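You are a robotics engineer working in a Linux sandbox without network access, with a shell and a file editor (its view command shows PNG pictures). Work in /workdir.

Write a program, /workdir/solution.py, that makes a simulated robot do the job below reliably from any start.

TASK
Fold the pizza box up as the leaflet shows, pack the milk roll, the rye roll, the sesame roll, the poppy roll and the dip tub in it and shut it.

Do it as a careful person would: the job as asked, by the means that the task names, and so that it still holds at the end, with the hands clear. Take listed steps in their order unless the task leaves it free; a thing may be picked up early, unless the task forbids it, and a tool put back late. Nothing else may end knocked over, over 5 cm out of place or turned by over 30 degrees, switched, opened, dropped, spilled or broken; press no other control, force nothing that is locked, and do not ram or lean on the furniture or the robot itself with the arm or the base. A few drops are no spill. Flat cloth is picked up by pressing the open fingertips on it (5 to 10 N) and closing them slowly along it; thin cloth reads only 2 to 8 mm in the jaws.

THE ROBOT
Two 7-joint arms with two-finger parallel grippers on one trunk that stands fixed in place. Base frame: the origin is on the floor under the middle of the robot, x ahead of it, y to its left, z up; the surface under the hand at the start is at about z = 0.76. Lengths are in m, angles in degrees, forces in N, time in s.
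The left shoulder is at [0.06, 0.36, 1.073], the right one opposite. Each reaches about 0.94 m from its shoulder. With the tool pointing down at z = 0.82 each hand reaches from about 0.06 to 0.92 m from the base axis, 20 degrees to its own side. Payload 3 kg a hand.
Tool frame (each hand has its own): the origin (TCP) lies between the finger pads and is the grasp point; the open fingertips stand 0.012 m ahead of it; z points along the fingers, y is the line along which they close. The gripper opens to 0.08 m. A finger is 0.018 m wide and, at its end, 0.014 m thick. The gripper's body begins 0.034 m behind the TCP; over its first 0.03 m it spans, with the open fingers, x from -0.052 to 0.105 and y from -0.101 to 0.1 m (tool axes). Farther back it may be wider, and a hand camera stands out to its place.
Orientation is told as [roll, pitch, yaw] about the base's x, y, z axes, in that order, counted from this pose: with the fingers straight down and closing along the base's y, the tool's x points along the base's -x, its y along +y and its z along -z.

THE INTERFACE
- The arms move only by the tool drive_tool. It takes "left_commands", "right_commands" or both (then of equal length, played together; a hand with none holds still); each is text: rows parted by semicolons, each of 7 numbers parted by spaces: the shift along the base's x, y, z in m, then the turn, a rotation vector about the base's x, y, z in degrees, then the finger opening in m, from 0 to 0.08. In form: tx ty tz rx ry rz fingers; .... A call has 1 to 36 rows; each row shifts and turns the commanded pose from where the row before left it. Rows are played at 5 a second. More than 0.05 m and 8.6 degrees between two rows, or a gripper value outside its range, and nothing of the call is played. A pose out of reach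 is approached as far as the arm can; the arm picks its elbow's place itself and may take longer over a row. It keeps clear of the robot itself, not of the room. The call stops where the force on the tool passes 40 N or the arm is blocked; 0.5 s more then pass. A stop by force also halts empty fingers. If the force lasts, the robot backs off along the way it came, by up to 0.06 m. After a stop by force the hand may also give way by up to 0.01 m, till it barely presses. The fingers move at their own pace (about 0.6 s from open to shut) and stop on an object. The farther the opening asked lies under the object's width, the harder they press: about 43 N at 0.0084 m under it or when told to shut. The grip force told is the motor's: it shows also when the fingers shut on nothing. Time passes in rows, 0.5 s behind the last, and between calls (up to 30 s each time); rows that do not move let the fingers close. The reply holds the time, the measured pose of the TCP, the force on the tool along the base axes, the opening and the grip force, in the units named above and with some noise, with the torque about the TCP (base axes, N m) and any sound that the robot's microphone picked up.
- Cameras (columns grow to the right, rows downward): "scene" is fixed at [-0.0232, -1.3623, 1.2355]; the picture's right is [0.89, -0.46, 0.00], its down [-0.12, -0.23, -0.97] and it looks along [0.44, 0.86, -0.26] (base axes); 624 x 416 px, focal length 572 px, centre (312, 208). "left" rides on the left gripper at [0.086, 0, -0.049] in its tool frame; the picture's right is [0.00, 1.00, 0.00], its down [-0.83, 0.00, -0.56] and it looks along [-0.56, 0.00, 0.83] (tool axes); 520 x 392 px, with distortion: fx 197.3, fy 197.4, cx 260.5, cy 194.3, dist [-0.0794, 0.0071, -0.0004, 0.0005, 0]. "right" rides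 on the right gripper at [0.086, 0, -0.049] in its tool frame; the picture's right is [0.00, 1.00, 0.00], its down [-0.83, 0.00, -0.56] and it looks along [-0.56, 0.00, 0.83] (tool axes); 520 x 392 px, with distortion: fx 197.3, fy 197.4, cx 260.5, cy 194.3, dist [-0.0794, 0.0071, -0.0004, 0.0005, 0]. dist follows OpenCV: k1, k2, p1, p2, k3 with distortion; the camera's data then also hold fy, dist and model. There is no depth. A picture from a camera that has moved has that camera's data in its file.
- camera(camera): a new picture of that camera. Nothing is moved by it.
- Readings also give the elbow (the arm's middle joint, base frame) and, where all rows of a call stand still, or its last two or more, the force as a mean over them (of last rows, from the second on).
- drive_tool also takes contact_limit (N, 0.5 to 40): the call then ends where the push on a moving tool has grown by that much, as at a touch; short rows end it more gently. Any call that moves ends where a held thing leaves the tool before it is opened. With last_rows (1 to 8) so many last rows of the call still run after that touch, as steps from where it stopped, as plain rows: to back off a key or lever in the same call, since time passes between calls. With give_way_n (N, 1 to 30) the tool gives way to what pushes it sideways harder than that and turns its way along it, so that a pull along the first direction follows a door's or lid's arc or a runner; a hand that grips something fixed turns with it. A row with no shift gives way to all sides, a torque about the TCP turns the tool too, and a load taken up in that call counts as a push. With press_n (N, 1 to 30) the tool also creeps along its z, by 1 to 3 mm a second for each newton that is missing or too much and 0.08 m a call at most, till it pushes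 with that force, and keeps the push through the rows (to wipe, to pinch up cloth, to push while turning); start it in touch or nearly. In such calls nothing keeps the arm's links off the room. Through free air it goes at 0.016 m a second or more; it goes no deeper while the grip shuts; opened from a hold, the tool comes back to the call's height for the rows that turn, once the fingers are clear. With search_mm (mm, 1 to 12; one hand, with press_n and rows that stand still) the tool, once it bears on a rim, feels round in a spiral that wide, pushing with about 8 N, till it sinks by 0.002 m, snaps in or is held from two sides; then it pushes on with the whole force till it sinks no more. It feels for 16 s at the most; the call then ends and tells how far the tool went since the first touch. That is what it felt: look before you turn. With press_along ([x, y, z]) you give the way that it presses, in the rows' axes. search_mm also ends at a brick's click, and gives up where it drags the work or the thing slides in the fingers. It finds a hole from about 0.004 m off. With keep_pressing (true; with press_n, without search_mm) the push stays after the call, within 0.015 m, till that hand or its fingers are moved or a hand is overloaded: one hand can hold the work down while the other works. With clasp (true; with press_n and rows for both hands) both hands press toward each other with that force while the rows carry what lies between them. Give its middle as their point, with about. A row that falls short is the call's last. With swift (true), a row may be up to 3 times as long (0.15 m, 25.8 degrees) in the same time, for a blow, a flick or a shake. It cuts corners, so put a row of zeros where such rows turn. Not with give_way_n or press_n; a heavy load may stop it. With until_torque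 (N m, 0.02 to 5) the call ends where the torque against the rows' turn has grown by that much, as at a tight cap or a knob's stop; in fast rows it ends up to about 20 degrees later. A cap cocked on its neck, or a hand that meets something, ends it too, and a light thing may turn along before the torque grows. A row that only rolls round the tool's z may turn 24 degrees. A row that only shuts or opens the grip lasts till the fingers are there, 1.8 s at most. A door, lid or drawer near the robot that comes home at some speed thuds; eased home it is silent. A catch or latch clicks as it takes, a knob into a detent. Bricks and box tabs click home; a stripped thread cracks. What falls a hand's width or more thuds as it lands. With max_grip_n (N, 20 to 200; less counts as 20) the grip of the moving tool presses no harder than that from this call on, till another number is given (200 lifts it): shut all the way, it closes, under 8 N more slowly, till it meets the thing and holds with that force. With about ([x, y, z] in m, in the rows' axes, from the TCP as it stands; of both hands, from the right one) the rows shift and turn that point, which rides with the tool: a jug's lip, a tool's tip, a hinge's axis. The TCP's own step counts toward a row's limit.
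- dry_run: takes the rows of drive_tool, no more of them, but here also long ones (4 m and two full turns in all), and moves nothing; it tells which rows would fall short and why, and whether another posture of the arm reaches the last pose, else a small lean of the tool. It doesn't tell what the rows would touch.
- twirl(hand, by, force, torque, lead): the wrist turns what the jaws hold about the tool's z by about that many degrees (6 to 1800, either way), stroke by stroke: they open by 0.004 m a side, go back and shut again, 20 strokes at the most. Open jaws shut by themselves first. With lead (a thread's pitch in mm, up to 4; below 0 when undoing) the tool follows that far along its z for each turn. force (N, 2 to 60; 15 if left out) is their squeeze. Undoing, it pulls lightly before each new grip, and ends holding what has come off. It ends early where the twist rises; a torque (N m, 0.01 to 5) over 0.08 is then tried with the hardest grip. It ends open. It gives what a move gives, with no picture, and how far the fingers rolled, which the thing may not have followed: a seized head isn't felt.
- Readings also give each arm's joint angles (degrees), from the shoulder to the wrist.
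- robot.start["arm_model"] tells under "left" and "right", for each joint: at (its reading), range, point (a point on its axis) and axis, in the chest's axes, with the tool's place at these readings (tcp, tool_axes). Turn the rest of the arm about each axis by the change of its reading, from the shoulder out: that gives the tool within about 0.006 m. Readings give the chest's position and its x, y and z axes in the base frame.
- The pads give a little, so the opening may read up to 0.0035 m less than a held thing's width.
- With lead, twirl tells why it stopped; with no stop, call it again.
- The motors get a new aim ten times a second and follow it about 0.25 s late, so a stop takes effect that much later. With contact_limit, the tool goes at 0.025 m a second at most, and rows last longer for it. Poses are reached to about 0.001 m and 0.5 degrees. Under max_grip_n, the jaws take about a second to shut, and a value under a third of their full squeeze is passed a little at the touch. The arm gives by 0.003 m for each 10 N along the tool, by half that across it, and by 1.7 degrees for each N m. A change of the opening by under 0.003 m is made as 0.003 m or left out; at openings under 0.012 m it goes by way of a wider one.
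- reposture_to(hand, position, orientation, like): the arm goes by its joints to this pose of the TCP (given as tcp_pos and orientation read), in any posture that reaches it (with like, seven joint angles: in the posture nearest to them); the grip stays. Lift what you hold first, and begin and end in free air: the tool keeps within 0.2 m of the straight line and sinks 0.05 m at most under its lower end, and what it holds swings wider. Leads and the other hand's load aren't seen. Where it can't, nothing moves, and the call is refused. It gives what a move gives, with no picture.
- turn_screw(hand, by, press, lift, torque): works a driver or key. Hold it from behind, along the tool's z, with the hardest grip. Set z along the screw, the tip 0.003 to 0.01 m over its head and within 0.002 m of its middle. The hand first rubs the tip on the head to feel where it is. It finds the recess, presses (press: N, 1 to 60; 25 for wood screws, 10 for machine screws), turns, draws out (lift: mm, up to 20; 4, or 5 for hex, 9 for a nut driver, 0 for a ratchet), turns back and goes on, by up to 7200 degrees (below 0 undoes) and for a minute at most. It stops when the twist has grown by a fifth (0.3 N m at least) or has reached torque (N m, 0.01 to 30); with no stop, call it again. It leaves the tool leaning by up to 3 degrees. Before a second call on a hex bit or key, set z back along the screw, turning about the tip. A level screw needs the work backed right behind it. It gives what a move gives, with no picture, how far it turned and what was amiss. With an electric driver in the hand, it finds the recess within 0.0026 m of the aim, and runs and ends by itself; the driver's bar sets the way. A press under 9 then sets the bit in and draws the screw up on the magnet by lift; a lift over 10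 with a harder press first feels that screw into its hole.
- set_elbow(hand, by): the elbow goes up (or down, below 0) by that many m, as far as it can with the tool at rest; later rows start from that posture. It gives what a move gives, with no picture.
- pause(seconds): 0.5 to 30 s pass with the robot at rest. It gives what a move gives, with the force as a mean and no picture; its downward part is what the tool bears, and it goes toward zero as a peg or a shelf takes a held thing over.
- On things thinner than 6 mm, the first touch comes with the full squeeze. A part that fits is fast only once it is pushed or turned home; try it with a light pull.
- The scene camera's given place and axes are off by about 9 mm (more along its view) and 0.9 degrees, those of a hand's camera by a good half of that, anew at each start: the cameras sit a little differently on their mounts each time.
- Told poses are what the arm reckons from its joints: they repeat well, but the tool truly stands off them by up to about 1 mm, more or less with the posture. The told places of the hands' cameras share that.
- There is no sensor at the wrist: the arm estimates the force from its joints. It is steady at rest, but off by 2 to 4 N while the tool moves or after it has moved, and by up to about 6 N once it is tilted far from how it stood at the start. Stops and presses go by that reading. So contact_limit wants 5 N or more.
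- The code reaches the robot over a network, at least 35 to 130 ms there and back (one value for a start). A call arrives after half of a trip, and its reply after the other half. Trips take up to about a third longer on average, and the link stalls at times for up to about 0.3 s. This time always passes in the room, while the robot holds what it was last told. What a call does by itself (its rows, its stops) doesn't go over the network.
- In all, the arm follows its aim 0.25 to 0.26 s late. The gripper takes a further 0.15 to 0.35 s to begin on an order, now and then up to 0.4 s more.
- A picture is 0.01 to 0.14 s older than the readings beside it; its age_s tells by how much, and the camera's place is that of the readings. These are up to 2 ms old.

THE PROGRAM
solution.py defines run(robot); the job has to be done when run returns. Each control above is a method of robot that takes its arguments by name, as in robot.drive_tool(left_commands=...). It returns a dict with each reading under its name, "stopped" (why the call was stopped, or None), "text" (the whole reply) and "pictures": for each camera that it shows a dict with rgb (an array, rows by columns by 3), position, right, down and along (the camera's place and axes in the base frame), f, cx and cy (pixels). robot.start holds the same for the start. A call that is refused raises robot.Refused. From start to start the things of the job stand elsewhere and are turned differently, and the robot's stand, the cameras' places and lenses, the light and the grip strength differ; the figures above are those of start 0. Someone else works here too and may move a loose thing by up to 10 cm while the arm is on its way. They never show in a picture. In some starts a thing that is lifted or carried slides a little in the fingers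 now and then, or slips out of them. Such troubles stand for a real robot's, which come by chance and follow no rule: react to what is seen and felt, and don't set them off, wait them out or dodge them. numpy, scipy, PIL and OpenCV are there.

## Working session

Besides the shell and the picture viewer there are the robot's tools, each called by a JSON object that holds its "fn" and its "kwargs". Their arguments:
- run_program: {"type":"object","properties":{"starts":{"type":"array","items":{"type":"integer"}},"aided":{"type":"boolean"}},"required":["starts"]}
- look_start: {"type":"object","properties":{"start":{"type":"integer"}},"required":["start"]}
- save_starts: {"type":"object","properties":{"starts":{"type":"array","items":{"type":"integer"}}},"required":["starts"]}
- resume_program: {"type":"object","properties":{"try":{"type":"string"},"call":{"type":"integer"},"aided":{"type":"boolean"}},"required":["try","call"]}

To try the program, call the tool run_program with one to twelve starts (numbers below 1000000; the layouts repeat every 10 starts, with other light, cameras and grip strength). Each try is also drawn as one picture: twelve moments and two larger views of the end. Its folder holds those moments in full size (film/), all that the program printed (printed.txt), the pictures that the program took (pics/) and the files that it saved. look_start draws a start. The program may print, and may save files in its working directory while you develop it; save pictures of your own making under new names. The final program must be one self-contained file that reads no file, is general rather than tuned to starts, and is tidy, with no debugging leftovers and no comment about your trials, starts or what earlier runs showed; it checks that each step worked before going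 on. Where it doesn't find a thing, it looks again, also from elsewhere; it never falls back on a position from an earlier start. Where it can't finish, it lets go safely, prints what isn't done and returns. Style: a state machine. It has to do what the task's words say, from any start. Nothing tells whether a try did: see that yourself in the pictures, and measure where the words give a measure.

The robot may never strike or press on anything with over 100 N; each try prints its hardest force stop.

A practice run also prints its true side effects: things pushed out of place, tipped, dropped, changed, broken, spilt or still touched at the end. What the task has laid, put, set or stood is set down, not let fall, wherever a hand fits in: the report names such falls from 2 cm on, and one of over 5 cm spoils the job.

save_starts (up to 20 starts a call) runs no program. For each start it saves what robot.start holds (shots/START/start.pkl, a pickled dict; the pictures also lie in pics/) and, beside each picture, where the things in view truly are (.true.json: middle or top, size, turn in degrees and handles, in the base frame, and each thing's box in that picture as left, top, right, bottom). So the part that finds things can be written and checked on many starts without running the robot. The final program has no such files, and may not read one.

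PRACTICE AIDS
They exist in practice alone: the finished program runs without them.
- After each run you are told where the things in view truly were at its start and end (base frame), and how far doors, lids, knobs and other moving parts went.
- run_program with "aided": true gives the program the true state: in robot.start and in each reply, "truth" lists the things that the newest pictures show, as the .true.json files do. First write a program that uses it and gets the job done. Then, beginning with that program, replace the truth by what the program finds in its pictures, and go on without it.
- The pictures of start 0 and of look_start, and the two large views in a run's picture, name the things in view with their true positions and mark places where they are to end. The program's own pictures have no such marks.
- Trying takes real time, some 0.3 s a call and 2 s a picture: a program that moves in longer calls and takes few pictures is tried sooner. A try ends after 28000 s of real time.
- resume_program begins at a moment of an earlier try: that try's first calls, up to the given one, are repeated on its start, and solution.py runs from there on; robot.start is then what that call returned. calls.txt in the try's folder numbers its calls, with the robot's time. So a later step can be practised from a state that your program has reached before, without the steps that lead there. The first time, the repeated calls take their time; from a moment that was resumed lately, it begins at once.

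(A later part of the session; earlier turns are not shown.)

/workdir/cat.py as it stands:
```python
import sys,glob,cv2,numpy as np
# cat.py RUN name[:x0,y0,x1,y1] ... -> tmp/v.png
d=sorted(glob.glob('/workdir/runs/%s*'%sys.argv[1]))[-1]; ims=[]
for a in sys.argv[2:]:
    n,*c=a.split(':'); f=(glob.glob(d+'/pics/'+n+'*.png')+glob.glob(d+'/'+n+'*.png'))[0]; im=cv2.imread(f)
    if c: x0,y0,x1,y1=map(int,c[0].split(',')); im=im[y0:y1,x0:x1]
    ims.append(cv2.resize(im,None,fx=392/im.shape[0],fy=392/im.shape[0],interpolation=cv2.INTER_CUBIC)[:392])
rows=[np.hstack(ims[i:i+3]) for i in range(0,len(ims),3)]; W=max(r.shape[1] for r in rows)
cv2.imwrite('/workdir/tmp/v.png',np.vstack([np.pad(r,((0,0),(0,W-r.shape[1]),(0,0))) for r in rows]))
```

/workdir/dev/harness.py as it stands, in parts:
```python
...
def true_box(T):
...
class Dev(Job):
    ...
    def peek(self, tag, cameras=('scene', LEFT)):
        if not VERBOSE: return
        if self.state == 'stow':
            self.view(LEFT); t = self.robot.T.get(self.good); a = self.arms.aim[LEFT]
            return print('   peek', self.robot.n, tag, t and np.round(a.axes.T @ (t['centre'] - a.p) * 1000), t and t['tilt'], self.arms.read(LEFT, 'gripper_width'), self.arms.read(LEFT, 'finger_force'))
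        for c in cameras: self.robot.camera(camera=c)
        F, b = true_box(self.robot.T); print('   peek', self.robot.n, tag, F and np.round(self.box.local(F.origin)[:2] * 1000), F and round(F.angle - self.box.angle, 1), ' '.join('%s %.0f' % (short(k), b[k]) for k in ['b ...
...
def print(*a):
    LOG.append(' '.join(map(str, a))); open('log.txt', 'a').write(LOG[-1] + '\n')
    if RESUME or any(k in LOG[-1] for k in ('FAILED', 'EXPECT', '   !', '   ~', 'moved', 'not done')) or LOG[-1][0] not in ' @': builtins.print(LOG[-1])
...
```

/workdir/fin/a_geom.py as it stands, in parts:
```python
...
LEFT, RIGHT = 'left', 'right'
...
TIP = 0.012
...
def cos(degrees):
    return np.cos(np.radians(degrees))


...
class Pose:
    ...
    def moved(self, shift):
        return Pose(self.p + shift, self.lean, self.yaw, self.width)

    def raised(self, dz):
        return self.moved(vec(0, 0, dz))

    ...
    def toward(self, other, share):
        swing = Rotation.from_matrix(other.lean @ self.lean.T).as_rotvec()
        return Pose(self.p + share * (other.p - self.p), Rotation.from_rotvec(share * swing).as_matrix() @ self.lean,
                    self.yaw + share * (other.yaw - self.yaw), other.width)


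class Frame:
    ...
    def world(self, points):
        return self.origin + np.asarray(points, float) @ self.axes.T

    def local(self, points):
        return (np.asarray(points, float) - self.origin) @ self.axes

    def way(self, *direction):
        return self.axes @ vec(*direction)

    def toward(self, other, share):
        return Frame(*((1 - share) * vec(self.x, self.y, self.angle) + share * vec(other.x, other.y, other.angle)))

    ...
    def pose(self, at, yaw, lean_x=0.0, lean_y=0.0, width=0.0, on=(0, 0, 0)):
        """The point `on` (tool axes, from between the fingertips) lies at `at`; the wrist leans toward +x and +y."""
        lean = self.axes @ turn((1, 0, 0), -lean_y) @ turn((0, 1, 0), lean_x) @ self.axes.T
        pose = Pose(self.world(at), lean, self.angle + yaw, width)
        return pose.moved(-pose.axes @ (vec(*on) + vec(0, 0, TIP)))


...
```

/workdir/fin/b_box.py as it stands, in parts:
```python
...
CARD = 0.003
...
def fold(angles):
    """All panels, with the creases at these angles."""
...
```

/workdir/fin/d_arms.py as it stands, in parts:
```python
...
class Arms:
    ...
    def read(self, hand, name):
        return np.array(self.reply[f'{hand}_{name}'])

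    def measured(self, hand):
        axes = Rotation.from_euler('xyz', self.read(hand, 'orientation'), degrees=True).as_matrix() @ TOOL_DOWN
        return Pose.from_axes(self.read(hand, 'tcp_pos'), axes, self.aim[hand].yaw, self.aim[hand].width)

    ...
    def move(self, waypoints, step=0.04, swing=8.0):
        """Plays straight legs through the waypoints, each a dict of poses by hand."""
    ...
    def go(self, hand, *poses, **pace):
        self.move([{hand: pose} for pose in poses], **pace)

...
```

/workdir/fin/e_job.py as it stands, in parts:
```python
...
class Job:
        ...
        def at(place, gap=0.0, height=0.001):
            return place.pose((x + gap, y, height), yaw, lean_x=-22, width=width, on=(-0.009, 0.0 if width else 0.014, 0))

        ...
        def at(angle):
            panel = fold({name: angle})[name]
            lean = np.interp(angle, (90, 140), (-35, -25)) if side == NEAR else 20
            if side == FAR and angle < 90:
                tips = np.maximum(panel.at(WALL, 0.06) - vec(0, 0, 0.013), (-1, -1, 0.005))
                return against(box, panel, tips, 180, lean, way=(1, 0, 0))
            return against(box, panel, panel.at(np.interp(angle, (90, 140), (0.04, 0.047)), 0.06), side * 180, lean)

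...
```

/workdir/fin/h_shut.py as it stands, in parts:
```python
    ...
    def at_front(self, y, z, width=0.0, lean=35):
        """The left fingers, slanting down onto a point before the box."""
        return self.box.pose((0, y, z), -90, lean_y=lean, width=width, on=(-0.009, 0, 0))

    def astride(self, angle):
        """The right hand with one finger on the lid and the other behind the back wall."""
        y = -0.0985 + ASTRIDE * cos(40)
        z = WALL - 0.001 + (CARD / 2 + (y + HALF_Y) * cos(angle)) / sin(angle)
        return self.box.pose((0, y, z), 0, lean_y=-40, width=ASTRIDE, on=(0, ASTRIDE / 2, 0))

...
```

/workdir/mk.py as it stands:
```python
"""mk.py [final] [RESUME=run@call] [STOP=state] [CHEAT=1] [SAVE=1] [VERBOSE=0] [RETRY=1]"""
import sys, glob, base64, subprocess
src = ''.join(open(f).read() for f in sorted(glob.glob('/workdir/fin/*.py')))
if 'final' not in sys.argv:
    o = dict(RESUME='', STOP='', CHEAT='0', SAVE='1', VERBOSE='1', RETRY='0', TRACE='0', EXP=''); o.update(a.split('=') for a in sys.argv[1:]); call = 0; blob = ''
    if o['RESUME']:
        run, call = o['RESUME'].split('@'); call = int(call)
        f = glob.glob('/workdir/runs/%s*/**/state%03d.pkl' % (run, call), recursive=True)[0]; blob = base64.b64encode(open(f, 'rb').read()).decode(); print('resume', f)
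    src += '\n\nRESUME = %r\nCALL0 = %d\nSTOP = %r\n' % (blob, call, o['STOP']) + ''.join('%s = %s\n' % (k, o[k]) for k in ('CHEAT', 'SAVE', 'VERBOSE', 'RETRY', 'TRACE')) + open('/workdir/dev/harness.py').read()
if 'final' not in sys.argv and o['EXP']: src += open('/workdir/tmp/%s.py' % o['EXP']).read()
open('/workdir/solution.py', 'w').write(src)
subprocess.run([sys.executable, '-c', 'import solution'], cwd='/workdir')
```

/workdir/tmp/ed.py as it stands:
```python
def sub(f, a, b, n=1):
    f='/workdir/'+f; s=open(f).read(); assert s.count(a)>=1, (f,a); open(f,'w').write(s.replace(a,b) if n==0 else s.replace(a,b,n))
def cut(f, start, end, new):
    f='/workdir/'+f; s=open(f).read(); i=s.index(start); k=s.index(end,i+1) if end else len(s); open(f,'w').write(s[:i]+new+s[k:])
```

{"fn": "resume_program", "kwargs": {"try": "056_start6", "call": 404, "aided": true}}

```text
start 6: the program crashed; ended at 789 s after 40 calls; force stops 0; side effects: none; picture: runs/060_start6/film.png
truly, at the start (base frame, m): pizza box middle [0.552, -0.187, 0.761], turned 150.0 degrees; milk roll middle [0.435, 0.242, 0.782], turned -88.0 degrees; pizza box inside top [0.551, -0.189, 0.763], turned 150.0 degrees; rye roll middle [0.439, 0.158, 0.781], turned -63.0 degrees; sesame roll middle [0.521, 0.246, 0.781], turned -38.0 degrees; poppy roll middle [0.525, 0.162, 0.781], turned -13.0 degrees; dip tub middle [0.625, 0.14, 0.773], turned -90.0 degrees; pizza box leaflet middle [0.78, 0.26, 0.893], turned -75.0 degrees; bread board middle [0.48, 0.202, 0.764], turned -88.0 degrees; pizza box right side middle [0.449, -0.129, 0.761], turned to 0.0 degrees (shut 90.0, open 0.0); pizza box back wall middle [0.491, -0.295, 0.761], turned to -0.0 degrees (shut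 90.0, open 0.0); pizza box front wall middle [0.613, -0.08, 0.761], turned to -0.0 degrees (shut 90.0, open 0.0); pizza box right back ear middle [0.389, -0.236, 0.761], turned to 0.0 degrees (shut 90.0, open 0.0); pizza box left side middle [0.655, -0.246, 0.761], turned to 0.0 degrees (shut 90.0, open 0.0); pizza box right front ear middle [0.51, -0.023, 0.761], turned to -0.0 degrees (shut 90.0, open 0.0); pizza box wall top middle [0.628, -0.054, 0.761], turned to -0.0 degrees (shut 90.0, open 0.0)
truly, at the end (base frame, m): pizza box middle [0.506, -0.115, 0.761], turned -180.0 degrees; milk roll middle [0.454, -0.143, 0.777], turned 4.0 degrees; pizza box inside top [0.506, -0.117, 0.763], turned -180.0 degrees; rye roll middle [0.536, -0.17, 0.776], turned 178.0 degrees; sesame roll middle [0.561, -0.082, 0.776], turned -3.0 degrees; poppy roll middle [0.476, -0.06, 0.776], turned -90.0 degrees; dip tub middle [0.507, -0.113, 0.776], turned -94.0 degrees; pizza box lid flap middle [0.505, -0.055, 0.935], turned to 24.6 degrees (shut 90.0, open 0.0); pizza box lid middle [0.506, -0.148, 0.872], turned to 59.1 degrees (shut 90.0, open 0.0); pizza box right lid wing middle [0.419, -0.132, 0.858], turned to 91.7 degrees (shut 90.0, open 0.0); pizza box left lid wing middle [0.592, -0.132, 0.858], turned to 91.6 degrees (shut 90.0, open 0.0); pizza box wall top middle [0.505, -0.022, 0.815], turned to 84.2 degrees (shut 90.0, open 0.0); pizza box inner wall middle [0.505, -0.025, 0.789], turned to 95.0 degrees (shut 90.0, open 0.0); pizza box front wall middle [0.505, -0.018, 0.788], turned to 89.5 degrees (shut 90.0, open 0.0); pizza box right side middle [0.414, -0.115, 0.788], turned to 89.7 degrees (shut 90.0, open 0.0); pizza box left side middle [0.597,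 -0.115, 0.788], turned to 89.8 degrees (shut 90.0, open 0.0)
truly, parts that move: pizza box right side turns from 90 (shut) to 0 (open) degrees: 0 at the start, 0 to 89.8 on the way, 89.7 at the end; pizza box back wall turns from 90 (shut) to 0 (open) degrees: -0 at the start, -0 to 90.5 on the way, 82 at the end; pizza box front wall turns from 90 (shut) to 0 (open) degrees: -0 at the start, -0 to 89.5 on the way, 89.5 at the end; pizza box right back ear turns from 90 (shut) to 0 (open) degrees: 0 at the start, 0 to 90 on the way, 89.1 at the end; pizza box left side turns from 90 (shut) to 0 (open) degrees: 0 at the start, 0 to 89.8 on the way, 89.8 at the end; pizza box right front ear turns from 90 (shut) to 0 (open) degrees: -0 at the start, -0 to 89.6 on the way, 89.6 at the end; pizza box wall top turns from 90 (shut) to 0 (open) degrees: -0 at the start, -0 to 84.2 on the way, 84.2 at the end; pizza box lid turns from 90 (shut) to 0 (open) degrees: 52.2 at the start, 52.2 to 91.3 on the way, 59.1 at the end
-- 1
   peek 407 start [5. 0.] -0.2 bw 90 lid 69 flap 50 wn 92 wf 92 [ 4.  1. -2.] [1. 1. 5.]
   peek 410 62 [5. 1.] -0.2 bw 90 lid 71 flap 59 wn 92 wf 92 [3. 2. 1.] [-1.  1.  1.]
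   peek 413 76 [5. 1.] -0.2 bw 90 lid 74 flap 64 wn 92 [3. 2. 1.] [ 0.  1. -0.]
   peek 416 90 [5. 1.] -0.2 bw 89 lid 80 flap 57 wn 92 [4. 5. 1.] [ 0. -0. -0.]
   peek 419 104 [ 5. -1.] -0.1 bw 87 lid 83 flap 56 wn 92 [ 2. 11.  3.] [-0. -5. -0.]
   peek 422 74 [5. 0.] -0.0 bw 87 lid 90 flap 18 wn 92 [ 3.  8. 10.] [-0. -2.  5.]
   peek 425 80 [5. 0.] -0.0 bw 88 lid 90 flap 17 wn 92 [4. 3. 8.] [-1. -2.  4.]
   peek 428 off [4. 6.] -0.3 bw 90 lid 87 flap 28 wn 92 [ 3. -2.  3.] [0. 2. 1.]
   peek 433 out [4. 6.] -0.3 bw 88 lid 85 flap 35 wn 92 wf 92 [3. 1. 0.] [1. 3. 2.]
   peek 437 pressed [5. 5.] -0.4 bw 88 lid 91 flap 3 wn 92 wf 92 [ 2.  2. 11.] [1. 3. 0.]
   look 444 (0.506 -0.115 0.1) err 0.3 0.7 0.5 354/382 | bw 82/82 lid 59/59
Traceback (most recent call last):
  File "solution.py", line 1587, in run
    if 'exp' in globals(): job.state = 'exp'; return exp(job)
                                                     ~~~^^^^^
  File "solution.py", line 1620, in exp
    job.state = 'press_lid'; self.press_lid()
                             ~~~~~~~~~~~~~~^^
  File "solution.py", line 1477, in press_lid
    raise Failed('the lid stands open')
<run_path>.Failed: the lid stands open
```

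```bash
cd /workdir; sed -i 's/^OFFS = .*/OFFS = [-9]/' tmp/x5.py; python mk.py RESUME=056_start6@404 EXP=x5
```

```text
resume /workdir/runs/056_start6/state404.pkl
```

{"fn": "resume_program", "kwargs": {"try": "056_start6", "call": 404, "aided": true}}

```text
start 6: the program crashed; ended at 768 s after 19 calls; force stops 1, the hardest at 42 N; side effects: roll box back is still touched; roll box lid is still touched; roll box flap is still touched; picture: runs/061_start6/film.png
truly, at the start (base frame, m): pizza box middle [0.552, -0.187, 0.761], turned 150.0 degrees; milk roll middle [0.435, 0.242, 0.782], turned -88.0 degrees; pizza box inside top [0.551, -0.189, 0.763], turned 150.0 degrees; rye roll middle [0.439, 0.158, 0.781], turned -63.0 degrees; sesame roll middle [0.521, 0.246, 0.781], turned -38.0 degrees; poppy roll middle [0.525, 0.162, 0.781], turned -13.0 degrees; dip tub middle [0.625, 0.14, 0.773], turned -90.0 degrees; pizza box leaflet middle [0.78, 0.26, 0.893], turned -75.0 degrees; bread board middle [0.48, 0.202, 0.764], turned -88.0 degrees; pizza box right side middle [0.449, -0.129, 0.761], turned to 0.0 degrees (shut 90.0, open 0.0); pizza box back wall middle [0.491, -0.295, 0.761], turned to -0.0 degrees (shut 90.0, open 0.0); pizza box front wall middle [0.613, -0.08, 0.761], turned to -0.0 degrees (shut 90.0, open 0.0); pizza box right back ear middle [0.389, -0.236, 0.761], turned to 0.0 degrees (shut 90.0, open 0.0); pizza box left side middle [0.655, -0.246, 0.761], turned to 0.0 degrees (shut 90.0, open 0.0); pizza box right front ear middle [0.51, -0.023, 0.761], turned to -0.0 degrees (shut 90.0, open 0.0); pizza box wall top middle [0.628, -0.054, 0.761], turned to -0.0 degrees (shut 90.0, open 0.0)
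truly, at the end (base frame, m): pizza box middle [0.509, -0.136, 0.761], turned -180.0 degrees; milk roll middle [0.457, -0.162, 0.777], turned 3.0 degrees; rye roll middle [0.539, -0.191, 0.776], turned 180.0 degrees; dip tub middle [0.509, -0.132, 0.776], turned -94.0 degrees; pizza box wall top middle [0.508, -0.042, 0.815], turned to 84.1 degrees (shut 90.0, open 0.0); pizza box back wall middle [0.509, -0.235, 0.788], turned to 85.5 degrees (shut 90.0, open 0.0); pizza box lid flap middle [0.508, -0.046, 0.872], turned to 45.2 degrees (shut 90.0, open 0.0); pizza box front wall middle [0.508, -0.039, 0.788], turned to 89.5 degrees (shut 90.0, open 0.0); pizza box right back ear middle [0.447, -0.23, 0.788], turned to 89.3 degrees (shut 90.0, open 0.0); pizza box left back ear middle [0.571, -0.229, 0.788], turned to 89.3 degrees (shut 90.0, open 0.0); pizza box lid middle [0.509, -0.151, 0.848], turned to 73.1 degrees (shut 90.0, open 0.0); pizza box right front ear middle [0.446, -0.043, 0.788], turned to 89.6 degrees (shut 90.0, open 0.0); pizza box right lid wing middle [0.421, -0.141, 0.83], turned to 89.8 degrees (shut 90.0, open 0.0); pizza box left lid wing middle [0.596, -0.14, 0.83], turned to 89.8 degrees (shut 90.0, open 0.0); pizza box right side middle [0.417, -0.136, 0.788], turned to 89.7 degrees (shut 90.0, open 0.0); pizza box left side middle [0.6, -0.136, 0.788], turned to 89.8 degrees (shut 90.0, open 0.0)
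truly, parts that move: pizza box right side turns from 90 (shut) to 0 (open) degrees: 0 at the start, 0 to 89.8 on the way, 89.7 at the end; pizza box back wall turns from 90 (shut) to 0 (open) degrees: -0 at the start, -0 to 90.5 on the way, 85.5 at the end; pizza box front wall turns from 90 (shut) to 0 (open) degrees: -0 at the start, -0 to 89.5 on the way, 89.5 at the end; pizza box right back ear turns from 90 (shut) to 0 (open) degrees: 0 at the start, 0 to 90 on the way, 89.3 at the end; pizza box left side turns from 90 (shut) to 0 (open) degrees: 0 at the start, 0 to 89.8 on the way, 89.8 at the end; pizza box right front ear turns from 90 (shut) to 0 (open) degrees: -0 at the start, -0 to 89.6 on the way, 89.6 at the end; pizza box wall top turns from 90 (shut) to 0 (open) degrees: -0 at the start, -0 to 84.1 on the way, 84.1 at the end; pizza box lid turns from 90 (shut) to 0 (open) degrees: 52.2 at the start, 52.2 to 86.4 on the way, 73.1 at the end
-- -9
   peek 407 start [5. 0.] -0.2 bw 90 lid 60 flap 50 wn 92 wf 92 [ 3.  0. -2.] [-1.  1.  4.]
   peek 410 62 [5. 1.] -0.2 bw 90 lid 59 flap 50 wn 92 wf 92 [3. 1. 1.] [0. 1. 3.]
   peek 413 76 [5. 1.] -0.4 bw 84 lid 67 flap 50 wn 92 [ 2. 10.  4.] [-1. -5.  1.]
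   peek 416 90 [ 6. -2.] -0.4 bw 84 lid 66 flap 53 wn 92 [ 2. 21.  8.] [  1. -12.  -0.]
   peek 419 104 [ 7. -4.] -0.4 bw 84 lid 68 flap 56 wn 92 [ 1. 31. 13.] [ -0. -21.   2.]
   peek 422 74 [ 7. -8.] -0.4 bw 87 lid 86 flap 48 wn 90 [ 2. 26. 14.] [ -2. -30.  11.]
   ! 423 exp stopped in row 6 (right hand): the force on the tool passed its limit at 42 N (the reading
Traceback (most recent call last):
  File "solution.py", line 1587, in run
    if 'exp' in globals(): job.state = 'exp'; return exp(job)
                                                     ~~~^^^^^
  File "solution.py", line 1616, in exp
    arms.move([{LEFT: self.at_front(y, 0.0595, lean=0), RIGHT: self.astride(angle)} for y, angle in np.linspace((0.0835, 74.3 + right), (0.085, 80), 6)]); self.peek('80')
    ~~~~~~~~~^^^^^^^^^^^^^^^^^^^^^^^^^^^^^^^^^^^^^^^^^^^^^^^^^^^^^^^^^^^^^^^^^^^^^^^^^^^^^^^^^^^^^^^^^^^^^^^^^^^^^^^^^^^^^^^^^^^^^^^^^^^^^^^^^^^^^^^^^^^^
  File "solution.py", line 596, in move
    played = self.play(hands, path[first:first + 36])
  File "solution.py", line 618, in play
    raise Stopped(stop.split(';')[0])
<run_path>.Stopped: stopped in row 6 (right hand): the force on the tool passed its limit at 42 N (the readings are from after the stop)
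```

```bash
cd /workdir; cat > tmp/x5.py <<'EOF'

def exp(job):
    arms, self = job.arms, job
    def on_flap(lid, angle, gap=0.0):
        edge = fold({'back wall': 90, 'lid': lid, 'flap': angle})['flap'].at(0.0455, 0, -CARD / 2)
        lean, up = np.clip(lid + angle - 138, -25, 10), np.interp(lid + angle, (140, 170), (0.017, 0.012))
        return self.box.pose(edge + (0, gap, 0), -90, lean_y=lean, on=(-0.0095, 0, -up))
    for right in (OFFS):
        print('--', right)
        arms.go(RIGHT, *[self.astride(angle) for angle in np.linspace(50, 66 + right, 6)])
        self.peek('start')
        path = [on_flap(66, angle) for angle in np.linspace(45, 102, 13)]
        arms.go(LEFT, on_flap(66, 45, 0.02), *path[:4]); self.peek('62')
        arms.go(LEFT, *path[4:7]); self.peek('76')
        arms.go(LEFT, *path[7:10]); self.peek('90')
        arms.go(LEFT, *path[10:]); self.peek('104')
        a, b = arms.aim[LEFT], self.at_front(0.083, 0.061, lean=5)
        arms.move([{LEFT: a.toward(b, share), RIGHT: self.astride(66 + right + 7 * share)} for share in np.linspace(0, 1, 5)]); self.peek('74')
        arms.move([{LEFT: self.at_front(y, 0.061, lean=5), RIGHT: self.astride(angle + right + 2.5)} for y, angle in np.linspace((0.083, 70.5), (0.085, 82), 7)]); self.peek('80')
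        arms.go(LEFT, arms.aim[LEFT].moved(self.box.way(0, 0.012, 0.002)), step=0.004); self.peek('off')
OFFS = [-8.5]
EOF
python mk.py RESUME=056_start6@404 EXP=x5
```

```text
resume /workdir/runs/056_start6/state404.pkl
```

{"fn": "resume_program", "kwargs": {"try": "056_start6", "call": 404}}

```text
start 6: the program ran to its end; ended at 771 s after 24 calls; force stops 0; side effects: roll box back is still touched; roll box lid is still touched; roll box flap is still touched; picture: runs/062_start6/film.png
truly, at the start (base frame, m): pizza box middle [0.552, -0.187, 0.761], turned 150.0 degrees; milk roll middle [0.435, 0.242, 0.782], turned -88.0 degrees; pizza box inside top [0.551, -0.189, 0.763], turned 150.0 degrees; rye roll middle [0.439, 0.158, 0.781], turned -63.0 degrees; sesame roll middle [0.521, 0.246, 0.781], turned -38.0 degrees; poppy roll middle [0.525, 0.162, 0.781], turned -13.0 degrees; dip tub middle [0.625, 0.14, 0.773], turned -90.0 degrees; pizza box leaflet middle [0.78, 0.26, 0.893], turned -75.0 degrees; bread board middle [0.48, 0.202, 0.764], turned -88.0 degrees; pizza box right side middle [0.449, -0.129, 0.761], turned to 0.0 degrees (shut 90.0, open 0.0); pizza box back wall middle [0.491, -0.295, 0.761], turned to -0.0 degrees (shut 90.0, open 0.0); pizza box front wall middle [0.613, -0.08, 0.761], turned to -0.0 degrees (shut 90.0, open 0.0); pizza box right back ear middle [0.389, -0.236, 0.761], turned to 0.0 degrees (shut 90.0, open 0.0); pizza box left side middle [0.655, -0.246, 0.761], turned to 0.0 degrees (shut 90.0, open 0.0); pizza box right front ear middle [0.51, -0.023, 0.761], turned to -0.0 degrees (shut 90.0, open 0.0); pizza box wall top middle [0.628, -0.054, 0.761], turned to -0.0 degrees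 (shut 90.0, open 0.0)
truly, at the end (base frame, m): pizza box middle [0.507, -0.121, 0.761], turned -180.0 degrees; milk roll middle [0.455, -0.15, 0.776], turned 4.0 degrees; rye roll middle [0.537, -0.176, 0.776], turned 179.0 degrees; sesame roll middle [0.562, -0.089, 0.776], turned -2.0 degrees; dip tub middle [0.508, -0.12, 0.776], turned -94.0 degrees; pizza box wall top middle [0.506, -0.028, 0.815], turned to 84.1 degrees (shut 90.0, open 0.0); pizza box back wall middle [0.508, -0.221, 0.788], turned to 84.7 degrees (shut 90.0, open 0.0); pizza box front wall middle [0.506, -0.025, 0.788], turned to 89.5 degrees (shut 90.0, open 0.0); pizza box inner wall middle [0.506, -0.032, 0.789], turned to 95.0 degrees (shut 90.0, open 0.0); pizza box lid flap middle [0.506, -0.061, 0.873], turned to 120.6 degrees (shut 90.0, open 0.0); pizza box right back ear middle [0.445, -0.216, 0.788], turned to 89.3 degrees (shut 90.0, open 0.0); pizza box right front ear middle [0.444, -0.029, 0.788], turned to 89.6 degrees (shut 90.0, open 0.0); pizza box lid middle [0.507, -0.141, 0.855], turned to 68.9 degrees (shut 90.0, open 0.0); pizza box left back ear middle [0.57, -0.215, 0.788], turned to 89.3 degrees (shut 90.0, open 0.0); pizza box right lid wing middle [0.42, -0.129, 0.838], turned to 91.5 degrees (shut 90.0, open 0.0); pizza box left lid wing middle [0.593, -0.128, 0.838], turned to 91.4 degrees (shut 90.0, open 0.0)
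truly, parts that move: pizza box right side turns from 90 (shut) to 0 (open) degrees: 0 at the start, 0 to 89.8 on the way, 89.7 at the end; pizza box back wall turns from 90 (shut) to 0 (open) degrees: -0 at the start, -0 to 90.5 on the way, 84.7 at the end; pizza box front wall turns from 90 (shut) to 0 (open) degrees: -0 at the start, -0 to 89.5 on the way, 89.5 at the end; pizza box right back ear turns from 90 (shut) to 0 (open) degrees: 0 at the start, 0 to 90 on the way, 89.3 at the end; pizza box left side turns from 90 (shut) to 0 (open) degrees: 0 at the start, 0 to 89.8 on the way, 89.8 at the end; pizza box right front ear turns from 90 (shut) to 0 (open) degrees: -0 at the start, -0 to 89.6 on the way, 89.6 at the end; pizza box wall top turns from 90 (shut) to 0 (open) degrees: -0 at the start, -0 to 84.1 on the way, 84.1 at the end; pizza box lid turns from 90 (shut) to 0 (open) degrees: 52.2 at the start, 52.2 to 68.9 on the way, 68.9 at the end
-- -8.5
   peek 407 start None None  [ 2.  1. -2.] [-1.  2.  5.]
   peek 410 62 None None  [ 5. 10.  6.] [-1. -8.  2.]
   peek 413 76 None None  [ 2. 12.  4.] [-2. -7.  4.]
   peek 416 90 None None  [ 4. 11.  2.] [-1. -8.  4.]
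   peek 419 104 None None  [ 4. 17.  6.] [ -1. -10.   4.]
   peek 422 74 None None  [ 3. 19.  6.] [ -3. -12.  17.]
   peek 425 80 None None  [ 4. 16.  3.] [ -7. -11.  35.]
   peek 428 off None None  [ 4.  6. -5.] [-5. -7. 33.]
```

```bash
cd /workdir; ls runs/062_start6/pics | grep png | tr '\n' ' '; f=($(ls runs/062_start6/pics | grep scene.png | cut -c1-9)); python cat.py 062_start6 ${f[-7]}:200,130,430,300 ${f[-6]}:200,130,430,300 ${f[-5]}:200,130,430,300 ${f[-4]}:200,130,430,300 ${f[-3]}:200,130,430,300 ${f[-1]}:200,130,430,300
```

```text
457_scene.png 458_left.png 460_scene.png 461_left.png 463_scene.png 464_left.png 466_scene.png 467_left.png 469_scene.png 470_left.png 472_scene.png 473_left.png 475_scene.png 476_left.png 478_scene.png 479_left.png 
```

View /workdir/tmp/v.png

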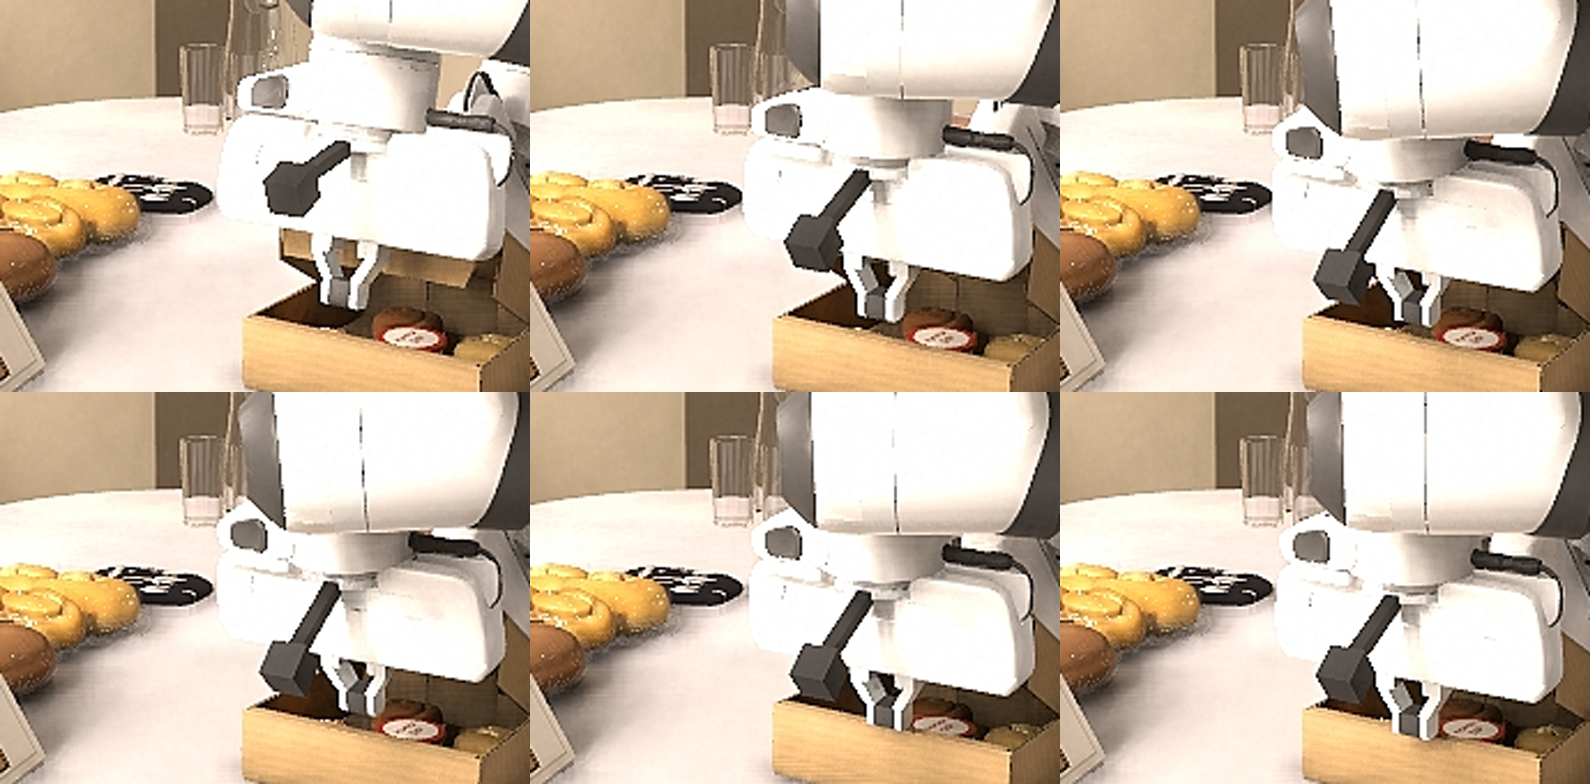

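```bash
cd /workdir; cat > tmp/x5.py <<'EOF'

def exp(job):
    arms, self = job.arms, job
    def on_flap(lid, angle, gap=0.0):
        flap = fold({'back wall': 90, 'lid': lid, 'flap': angle})['flap']
        lean = np.clip(lid + angle - 140, -15, 20)
        up = 0.0445 + 0.0455 * cos(lid + angle - lean)
        return self.box.pose(flap.at(0.0455, 0, -CARD / 2), 0, lean_y=lean, width=0.04, on=(0, -0.034 - 0.344 * up - gap, -up))
    for right in (OFFS):
        print('--', right)
        arms.go(RIGHT, *[self.astride(angle) for angle in np.linspace(50, 66 + right, 6)])
        self.peek('start')
        path = [on_flap(67, angle) for angle in np.linspace(45, 102, 13)]
        arms.go(LEFT, on_flap(67, 45, 0.01).raised(0.05))
        arms.go(LEFT, on_flap(67, 45, 0.01), step=0.012); self.peek('45')
        arms.go(LEFT, *path[:4]); self.peek('62')
        arms.go(LEFT, *path[4:7]); self.peek('76')
        arms.go(LEFT, *path[7:10]); self.peek('90')
        arms.go(LEFT, *path[10:]); self.peek('102')
        arms.move([{LEFT: on_flap(a, 102), RIGHT: self.astride(a + right)} for a in np.linspace(67, 73.5, 5)]); self.peek('74')
        print(self.box.local(arms.aim[LEFT].p + arms.aim[LEFT].axes @ (0, -0.034, 0.012)))
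        a = arms.aim[LEFT]
        arms.move([{LEFT: a.moved(self.box.way(0, y, 0)), RIGHT: self.astride(angle + right + 5)} for y, angle in np.linspace((0, 68.5), (0.003, 81), 7)]); self.peek('80')
        arms.go(LEFT, arms.aim[LEFT].moved(self.box.way(0, 0.012, 0.002)), step=0.004); self.peek('off')
OFFS = [-8.5]
EOF
python mk.py RESUME=056_start6@404 EXP=x5
```

```text
resume /workdir/runs/056_start6/state404.pkl
```

{"fn": "resume_program", "kwargs": {"try": "056_start6", "call": 404, "aided": true}}

```text
start 6: the program ran to its end; ended at 775 s after 28 calls; force stops 0; side effects: roll box back is still touched; roll box lid is still touched; roll box flap is still touched; picture: runs/063_start6/film.png
truly, at the start (base frame, m): pizza box middle [0.552, -0.187, 0.761], turned 150.0 degrees; milk roll middle [0.435, 0.242, 0.782], turned -88.0 degrees; pizza box inside top [0.551, -0.189, 0.763], turned 150.0 degrees; rye roll middle [0.439, 0.158, 0.781], turned -63.0 degrees; sesame roll middle [0.521, 0.246, 0.781], turned -38.0 degrees; poppy roll middle [0.525, 0.162, 0.781], turned -13.0 degrees; dip tub middle [0.625, 0.14, 0.773], turned -90.0 degrees; pizza box leaflet middle [0.78, 0.26, 0.893], turned -75.0 degrees; bread board middle [0.48, 0.202, 0.764], turned -88.0 degrees; pizza box right side middle [0.449, -0.129, 0.761], turned to 0.0 degrees (shut 90.0, open 0.0); pizza box back wall middle [0.491, -0.295, 0.761], turned to -0.0 degrees (shut 90.0, open 0.0); pizza box front wall middle [0.613, -0.08, 0.761], turned to -0.0 degrees (shut 90.0, open 0.0); pizza box right back ear middle [0.389, -0.236, 0.761], turned to 0.0 degrees (shut 90.0, open 0.0); pizza box left side middle [0.655, -0.246, 0.761], turned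 to 0.0 degrees (shut 90.0, open 0.0); pizza box right front ear middle [0.51, -0.023, 0.761], turned to -0.0 degrees (shut 90.0, open 0.0); pizza box wall top middle [0.628, -0.054, 0.761], turned to -0.0 degrees (shut 90.0, open 0.0)
truly, at the end (base frame, m): pizza box middle [0.506, -0.12, 0.761], turned -180.0 degrees; milk roll middle [0.455, -0.149, 0.776], turned 4.0 degrees; pizza box inside top [0.506, -0.122, 0.763], turned -180.0 degrees; sesame roll middle [0.561, -0.087, 0.776], turned -2.0 degrees; poppy roll middle [0.477, -0.065, 0.776], turned -90.0 degrees; dip tub middle [0.508, -0.119, 0.776], turned -94.0 degrees; pizza box back wall middle [0.507, -0.219, 0.788], turned to 86.1 degrees (shut 90.0, open 0.0); pizza box wall top middle [0.506, -0.027, 0.815], turned to 84.1 degrees (shut 90.0, open 0.0); pizza box front wall middle [0.506, -0.024, 0.788], turned to 89.5 degrees (shut 90.0, open 0.0); pizza box inner wall middle [0.506, -0.031, 0.789], turned to 95.0 degrees (shut 90.0, open 0.0); pizza box lid flap middle [0.506, -0.03, 0.85], turned to 64.8 degrees (shut 90.0, open 0.0); pizza box right back ear middle [0.445, -0.214, 0.788], turned to 89.4 degrees (shut 90.0, open 0.0); pizza box right front ear middle [0.444, -0.027, 0.788], turned to 89.6 degrees (shut 90.0, open 0.0); pizza box lid middle [0.506, -0.133, 0.84], turned to 77.4 degrees (shut 90.0, open 0.0); pizza box right lid wing middle [0.42, -0.124, 0.821], turned to 91.4 degrees (shut 90.0, open 0.0); pizza box right side middle [0.415, -0.121, 0.788], turned to 89.7 degrees (shut 90.0, open 0.0)
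truly, parts that move: pizza box right side turns from 90 (shut) to 0 (open) degrees: 0 at the start, 0 to 89.8 on the way, 89.7 at the end; pizza box back wall turns from 90 (shut) to 0 (open) degrees: -0 at the start, -0 to 90.5 on the way, 86.1 at the end; pizza box front wall turns from 90 (shut) to 0 (open) degrees: -0 at the start, -0 to 89.5 on the way, 89.5 at the end; pizza box right back ear turns from 90 (shut) to 0 (open) degrees: 0 at the start, 0 to 90 on the way, 89.4 at the end; pizza box left side turns from 90 (shut) to 0 (open) degrees: 0 at the start, 0 to 89.8 on the way, 89.8 at the end; pizza box right front ear turns from 90 (shut) to 0 (open) degrees: -0 at the start, -0 to 89.6 on the way, 89.6 at the end; pizza box wall top turns from 90 (shut) to 0 (open) degrees: -0 at the start, -0 to 84.1 on the way, 84.1 at the end; pizza box lid turns from 90 (shut) to 0 (open) degrees: 52.2 at the start, 52.2 to 77.4 on the way, 77.4 at the end
-- -8.5
   peek 407 start [5. 0.] -0.2 bw 90 lid 59 flap 50 wn 92 wf 92 [ 4. -1. -3.] [0. 2. 5.]
   peek 411 45 [5. 1.] -0.2 bw 85 lid 71 flap 50 wn 92 wf 92 [3. 5. 4.] [ 0. -2. -1.]
   peek 414 62 [5. 1.] -0.4 bw 89 lid 68 flap 50 wn 92 wf 92 [4. 5. 4.] [-0.  1. -0.]
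   peek 417 76 [5. 2.] -0.4 bw 89 lid 68 flap 65 wn 92 wf 92 [4. 1. 0.] [ 0.  1. -1.]
   peek 420 90 [5. 2.] -0.4 bw 88 lid 68 flap 79 wn 92 [3. 2. 0.] [-0.  1. -0.]
   peek 423 102 [5. 2.] -0.4 bw 85 lid 70 flap 87 [1. 6. 2.] [-0. -1. -1.]
   peek 426 74 [6. 0.] -0.4 bw 86 lid 75 flap 82 wn 91 [ 4. 11.  6.] [-0. -5.  5.]
[7.84918445e-17 8.49299826e-02 5.82424195e-02]
   peek 429 80 [ 6. -0.] -0.3 bw 86 lid 76 flap 81 wn 91 [4. 6. 2.] [-1. -2. 20.]
   peek 432 off [ 5. -0.] -0.2 bw 86 lid 77 flap 65 wn 91 [ 6.  1. -3.] [-0. -1. 17.]
```

```bash
cd /workdir; python - <<'EOF'
exec(open('/workdir/tmp/ed.py').read())
sub('tmp/x5.py', """        flap = fold({'back wall': 90, 'lid': lid, 'flap': angle})['flap']
        lean = np.clip(lid + angle - 140, -15, 20)""", """        flap = fold({'back wall': 87, 'lid': lid + 3, 'flap': angle})['flap']
        lean = np.clip(lid + angle - 158, -20, 10)""")
sub('tmp/x5.py', "-0.034 - 0.344 * up - gap", "-0.034 - gap")
sub('tmp/x5.py', "102", "100", 0)
EOF
python mk.py RESUME=056_start6@404 EXP=x5
```

```text
resume /workdir/runs/056_start6/state404.pkl
```

{"fn": "resume_program", "kwargs": {"try": "056_start6", "call": 404, "aided": true}}

```text
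start 6: the program ran to its end; ended at 776 s after 28 calls; force stops 0; side effects: roll box back is still touched; roll box lid is still touched; roll box flap is still touched; picture: runs/064_start6/film.png
truly, at the start (base frame, m): pizza box middle [0.552, -0.187, 0.761], turned 150.0 degrees; milk roll middle [0.435, 0.242, 0.782], turned -88.0 degrees; pizza box inside top [0.551, -0.189, 0.763], turned 150.0 degrees; rye roll middle [0.439, 0.158, 0.781], turned -63.0 degrees; sesame roll middle [0.521, 0.246, 0.781], turned -38.0 degrees; poppy roll middle [0.525, 0.162, 0.781], turned -13.0 degrees; dip tub middle [0.625, 0.14, 0.773], turned -90.0 degrees; pizza box leaflet middle [0.78, 0.26, 0.893], turned -75.0 degrees; bread board middle [0.48, 0.202, 0.764], turned -88.0 degrees; pizza box right side middle [0.449, -0.129, 0.761], turned to 0.0 degrees (shut 90.0, open 0.0); pizza box back wall middle [0.491, -0.295, 0.761], turned to -0.0 degrees (shut 90.0, open 0.0); pizza box front wall middle [0.613, -0.08, 0.761], turned to -0.0 degrees (shut 90.0, open 0.0); pizza box right back ear middle [0.389, -0.236, 0.761], turned to 0.0 degrees (shut 90.0, open 0.0); pizza box left side middle [0.655, -0.246, 0.761], turned to 0.0 degrees (shut 90.0, open 0.0); pizza box right front ear middle [0.51, -0.023, 0.761], turned to -0.0 degrees (shut 90.0, open 0.0); pizza box wall top middle [0.628, -0.054, 0.761], turned to -0.0 degrees (shut 90.0, open 0.0)
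truly, at the end (base frame, m): pizza box middle [0.506, -0.122, 0.761], turned -179.0 degrees; milk roll middle [0.455, -0.151, 0.776], turned 4.0 degrees; sesame roll middle [0.561, -0.089, 0.776], turned -2.0 degrees; poppy roll middle [0.476, -0.067, 0.776], turned -90.0 degrees; dip tub middle [0.507, -0.12, 0.776], turned -94.0 degrees; pizza box back wall middle [0.507, -0.22, 0.788], turned to 86.0 degrees (shut 90.0, open 0.0); pizza box wall top middle [0.505, -0.028, 0.815], turned to 84.1 degrees (shut 90.0, open 0.0); pizza box lid flap middle [0.505, -0.034, 0.852], turned to 69.3 degrees (shut 90.0, open 0.0); pizza box front wall middle [0.505, -0.025, 0.788], turned to 89.5 degrees (shut 90.0, open 0.0); pizza box inner wall middle [0.505, -0.032, 0.789], turned to 95.0 degrees (shut 90.0, open 0.0); pizza box right back ear middle [0.445, -0.216, 0.788], turned to 89.4 degrees (shut 90.0, open 0.0); pizza box lid middle [0.506, -0.135, 0.842], turned to 76.6 degrees (shut 90.0, open 0.0); pizza box right front ear middle [0.443, -0.029, 0.788], turned to 89.6 degrees (shut 90.0, open 0.0); pizza box right lid wing middle [0.419, -0.126, 0.823], turned to 90.8 degrees (shut 90.0, open 0.0); pizza box right side middle [0.414, -0.123, 0.788], turned to 89.7 degrees (shut 90.0, open 0.0); pizza box left side middle [0.598, -0.121, 0.788], turned to 89.8 degrees (shut 90.0, open 0.0)
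truly, parts that move: pizza box right side turns from 90 (shut) to 0 (open) degrees: 0 at the start, 0 to 89.8 on the way, 89.7 at the end; pizza box back wall turns from 90 (shut) to 0 (open) degrees: -0 at the start, -0 to 90.5 on the way, 86 at the end; pizza box front wall turns from 90 (shut) to 0 (open) degrees: -0 at the start, -0 to 89.5 on the way, 89.5 at the end; pizza box right back ear turns from 90 (shut) to 0 (open) degrees: 0 at the start, 0 to 90 on the way, 89.4 at the end; pizza box left side turns from 90 (shut) to 0 (open) degrees: 0 at the start, 0 to 89.8 on the way, 89.8 at the end; pizza box right front ear turns from 90 (shut) to 0 (open) degrees: -0 at the start, -0 to 89.6 on the way, 89.6 at the end; pizza box wall top turns from 90 (shut) to 0 (open) degrees: -0 at the start, -0 to 84.1 on the way, 84.1 at the end; pizza box lid turns from 90 (shut) to 0 (open) degrees: 52.2 at the start, 52.2 to 77.2 on the way, 76.6 at the end
-- -8.5
   peek 407 start [5. 0.] -0.2 bw 90 lid 59 flap 50 wn 92 wf 92 [ 4. -1. -3.] [0. 2. 5.]
   peek 411 45 [4. 1.] -0.2 bw 90 lid 66 flap 50 wn 92 wf 92 [3. 1. 1.] [-0.  2.  2.]
   peek 414 62 [5. 1.] -0.4 bw 85 lid 71 flap 50 wn 92 wf 92 [ 4. 10.  5.] [-1. -3.  0.]
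   peek 417 76 [ 6. -3.] -0.2 bw 85 lid 72 flap 52 wn 92 wf 92 [ 2. 16.  6.] [  0. -10.  -2.]
   peek 420 90 [ 5. -3.] -0.2 bw 85 lid 71 flap 68 wn 92 wf 92 [ 3. 12.  6.] [  0. -10.  -2.]
   peek 423 100 [ 5. -1.] -0.4 bw 85 lid 70 flap 83 wn 92 [ 2. 11.  4.] [ 1. -9. -2.]
   peek 426 74 [ 6. -2.] -0.3 bw 86 lid 77 flap 80 wn 91 [ 3. 15.  8.] [ -0. -10.   7.]
[-3.88277628e-17  8.36384128e-02  6.07880456e-02]
   peek 429 80 [ 6. -2.] -0.2 bw 86 lid 77 flap 78 wn 91 [ 4. 12.  2.] [-1. -6. 22.]
   peek 432 off [ 5. -2.] 0.4 bw 86 lid 77 flap 69 wn 91 [ 4.  2. -3.] [-0. -4. 19.]
```

```bash
cd /workdir; cat > tmp/x5.py <<'EOF'

def exp(job):
    arms, self = job.arms, job
    def peek(tag):
        self.robot.camera(camera='scene'); self.robot.camera(camera=LEFT); F, b = true_box(self.robot.T)
        flap = fold(b)['flap']; m = arms.measured(LEFT)
        tool = lambda p: np.round((m.axes.T @ (F.world(p) - m.p) - (0, 0, TIP))[[0, 2]] * 1000, 1)
        print('  ', tag, np.round(self.box.local(F.origin)[:2] * 1000), 'bw %.0f abs %.1f flap %.0f' % (b['back wall'], b['back wall'] + b['lid'] - 90, b['flap']), 'crease', tool(flap.at(0)), 'tip', tool(flap.at(0.0455, 0, -CARD / 2)), np.round(arms.read(LEFT, 'contact_force')), np.round(arms.read(RIGHT, 'contact_force')))
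    def on_flap(lid, angle, gap=0.0):
        edge = fold({'back wall': 89, 'lid': lid + 1, 'flap': angle})['flap'].at(0.0455, 0, -CARD / 2)
        return self.at_front(edge[1] + gap, max(edge[2] - H, 0.0595), lean=0)
    right = OFF
    arms.go(RIGHT, *[self.astride(angle) for angle in np.linspace(50, 66 + right, 6)])
    peek('start')
    path = [on_flap(66, angle) for angle in np.linspace(44, 101, 13)]
    arms.go(LEFT, on_flap(66, 44, 0.02), *path[:4]); peek('62')
    arms.go(LEFT, *path[4:7]); peek('76')
    arms.go(LEFT, *path[7:10]); peek('90')
    arms.go(LEFT, *path[10:]); peek('101')
    arms.move([{LEFT: on_flap(angle, 101), RIGHT: self.astride(angle + right)} for angle in np.linspace(66, 74, 5)]); peek('74')
    for angle in (76, 78, 80, 82, 84):
        arms.move([{LEFT: self.at_front(0.084, 0.0595, lean=0), RIGHT: self.astride(angle + right)}]); peek(angle)
    arms.go(LEFT, arms.aim[LEFT].moved(self.box.way(0, 0.012, 0.002)), step=0.004); peek('off')
H, OFF = 0.010, -5.5
EOF
python mk.py RESUME=056_start6@404 EXP=x5
```

```text
resume /workdir/runs/056_start6/state404.pkl
```

{"fn": "resume_program", "kwargs": {"try": "056_start6", "call": 404, "aided": true}}

```text
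start 6: the program ran to its end; ended at 773 s after 36 calls; force stops 0; side effects: roll box lid is still touched; picture: runs/065_start6/film.png
truly, at the start (base frame, m): pizza box middle [0.552, -0.187, 0.761], turned 150.0 degrees; milk roll middle [0.435, 0.242, 0.782], turned -88.0 degrees; pizza box inside top [0.551, -0.189, 0.763], turned 150.0 degrees; rye roll middle [0.439, 0.158, 0.781], turned -63.0 degrees; sesame roll middle [0.521, 0.246, 0.781], turned -38.0 degrees; poppy roll middle [0.525, 0.162, 0.781], turned -13.0 degrees; dip tub middle [0.625, 0.14, 0.773], turned -90.0 degrees; pizza box leaflet middle [0.78, 0.26, 0.893], turned -75.0 degrees; bread board middle [0.48, 0.202, 0.764], turned -88.0 degrees; pizza box right side middle [0.449, -0.129, 0.761], turned to 0.0 degrees (shut 90.0, open 0.0); pizza box back wall middle [0.491, -0.295, 0.761], turned to -0.0 degrees (shut 90.0, open 0.0); pizza box front wall middle [0.613, -0.08, 0.761], turned to -0.0 degrees (shut 90.0, open 0.0); pizza box right back ear middle [0.389, -0.236, 0.761], turned to 0.0 degrees (shut 90.0, open 0.0); pizza box left side middle [0.655, -0.246, 0.761], turned to 0.0 degrees (shut 90.0, open 0.0); pizza box right front ear middle [0.51, -0.023, 0.761], turned to -0.0 degrees (shut 90.0, open 0.0); pizza box wall top middle [0.628, -0.054, 0.761], turned to -0.0 degrees (shut 90.0, open 0.0)
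truly, at the end (base frame, m): pizza box middle [0.505, -0.119, 0.761], turned -180.0 degrees; milk roll middle [0.454, -0.147, 0.777], turned 4.0 degrees; pizza box wall top middle [0.505, -0.025, 0.815], turned to 84.1 degrees (shut 90.0, open 0.0); pizza box lid flap middle [0.505, -0.034, 0.816], turned to 91.4 degrees (shut 90.0, open 0.0); pizza box back wall middle [0.506, -0.217, 0.788], turned to 87.1 degrees (shut 90.0, open 0.0); pizza box front wall middle [0.505, -0.022, 0.788], turned to 89.5 degrees (shut 90.0, open 0.0); pizza box inner wall middle [0.505, -0.029, 0.789], turned to 95.0 degrees (shut 90.0, open 0.0); pizza box right back ear middle [0.444, -0.213, 0.788], turned to 89.4 degrees (shut 90.0, open 0.0); pizza box right front ear middle [0.442, -0.026, 0.788], turned to 89.6 degrees (shut 90.0, open 0.0); pizza box lid middle [0.505, -0.127, 0.826], turned to 85.5 degrees (shut 90.0, open 0.0); pizza box right lid wing middle [0.419, -0.122, 0.806], turned to 91.9 degrees (shut 90.0, open 0.0); pizza box right side middle [0.414, -0.119, 0.788], turned to 89.7 degrees (shut 90.0, open 0.0); pizza box left side middle [0.597, -0.118, 0.788], turned to 89.8 degrees (shut 90.0, open 0.0); bread board middle [0.48, 0.202, 0.764], turned -88.0 degrees; pizza box leaflet middle [0.78, 0.26, 0.893], turned -75.0 degrees
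truly, parts that move: pizza box right side turns from 90 (shut) to 0 (open) degrees: 0 at the start, 0 to 89.8 on the way, 89.7 at the end; pizza box back wall turns from 90 (shut) to 0 (open) degrees: -0 at the start, -0 to 90.5 on the way, 87.1 at the end; pizza box front wall turns from 90 (shut) to 0 (open) degrees: -0 at the start, -0 to 89.5 on the way, 89.5 at the end; pizza box right back ear turns from 90 (shut) to 0 (open) degrees: 0 at the start, 0 to 90 on the way, 89.4 at the end; pizza box left side turns from 90 (shut) to 0 (open) degrees: 0 at the start, 0 to 89.8 on the way, 89.8 at the end; pizza box right front ear turns from 90 (shut) to 0 (open) degrees: -0 at the start, -0 to 89.6 on the way, 89.6 at the end; pizza box wall top turns from 90 (shut) to 0 (open) degrees: -0 at the start, -0 to 84.1 on the way, 84.1 at the end; pizza box lid turns from 90 (shut) to 0 (open) degrees: 52.2 at the start, 52.2 to 85.5 on the way, 85.5 at the end
   start [5. 0.] bw 90 abs 63.6 flap 50 crease [-87.2  47.2] tip [-43.   36.1] [ 3. -0. -2.] [-0.  2.  5.]
   62 [5. 1.] bw 90 abs 63.0 flap 55 crease [-49.2 -43.4] tip [ -8.2 -23.6] [4. 3. 2.] [0. 1. 4.]
   76 [5. 1.] bw 90 abs 62.8 flap 70 crease [-42.5 -53.2] tip [ -8.1 -23.4] [4. 3. 1.] [-0. -0.  5.]
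   90 [5. 1.] bw 88 abs 63.5 flap 82 crease [-35.6 -56.8] tip [ -8.1 -20.5] [3. 6. 3.] [-0. -2.  4.]
   101 [4. 1.] bw 87 abs 64.6 flap 98 crease [-23.1 -58.4] tip [ -7.7 -15.6] [4. 5. 0.] [ 0. -1.  3.]
   74 [4. 1.] bw 87 abs 69.5 flap 97 crease [-20.6 -59.4] tip [ -7.9 -15.7] [4. 5. 2.] [-0. -2.  9.]
   76 [4. 1.] bw 86 abs 69.9 flap 96 crease [-20.3 -59.1] tip [ -7.8 -15.3] [4. 5. 0.] [-2. -1. 13.]
   78 [5. 1.] bw 86 abs 70.1 flap 96 crease [-20.2 -58.7] tip [ -7.8 -14.9] [ 4.  5. -0.] [-3. -1. 16.]
   80 [5. 1.] bw 86 abs 71.0 flap 96 crease [-19.6 -56.3] tip [ -7.9 -12.3] [ 4.  5. -1.] [-3. -2. 17.]
   82 [5. 1.] bw 86 abs 72.2 flap 96 crease [-18.6 -52.7] tip [-7.8 -8.5] [ 2.  5. -2.] [-0.  0. 19.]
   84 [4. 0.] bw 87 abs 82.3 flap 96 crease [ -9.9 -20.1] tip [-6.7 25.4] [4. 2. 0.] [ 2. -0.  4.]
   off [4. 2.] bw 87 abs 82.6 flap 91 crease [-19.8 -16.7] tip [-13.3  28.3] [3. 0. 0.] [0. 1. 3.]
```

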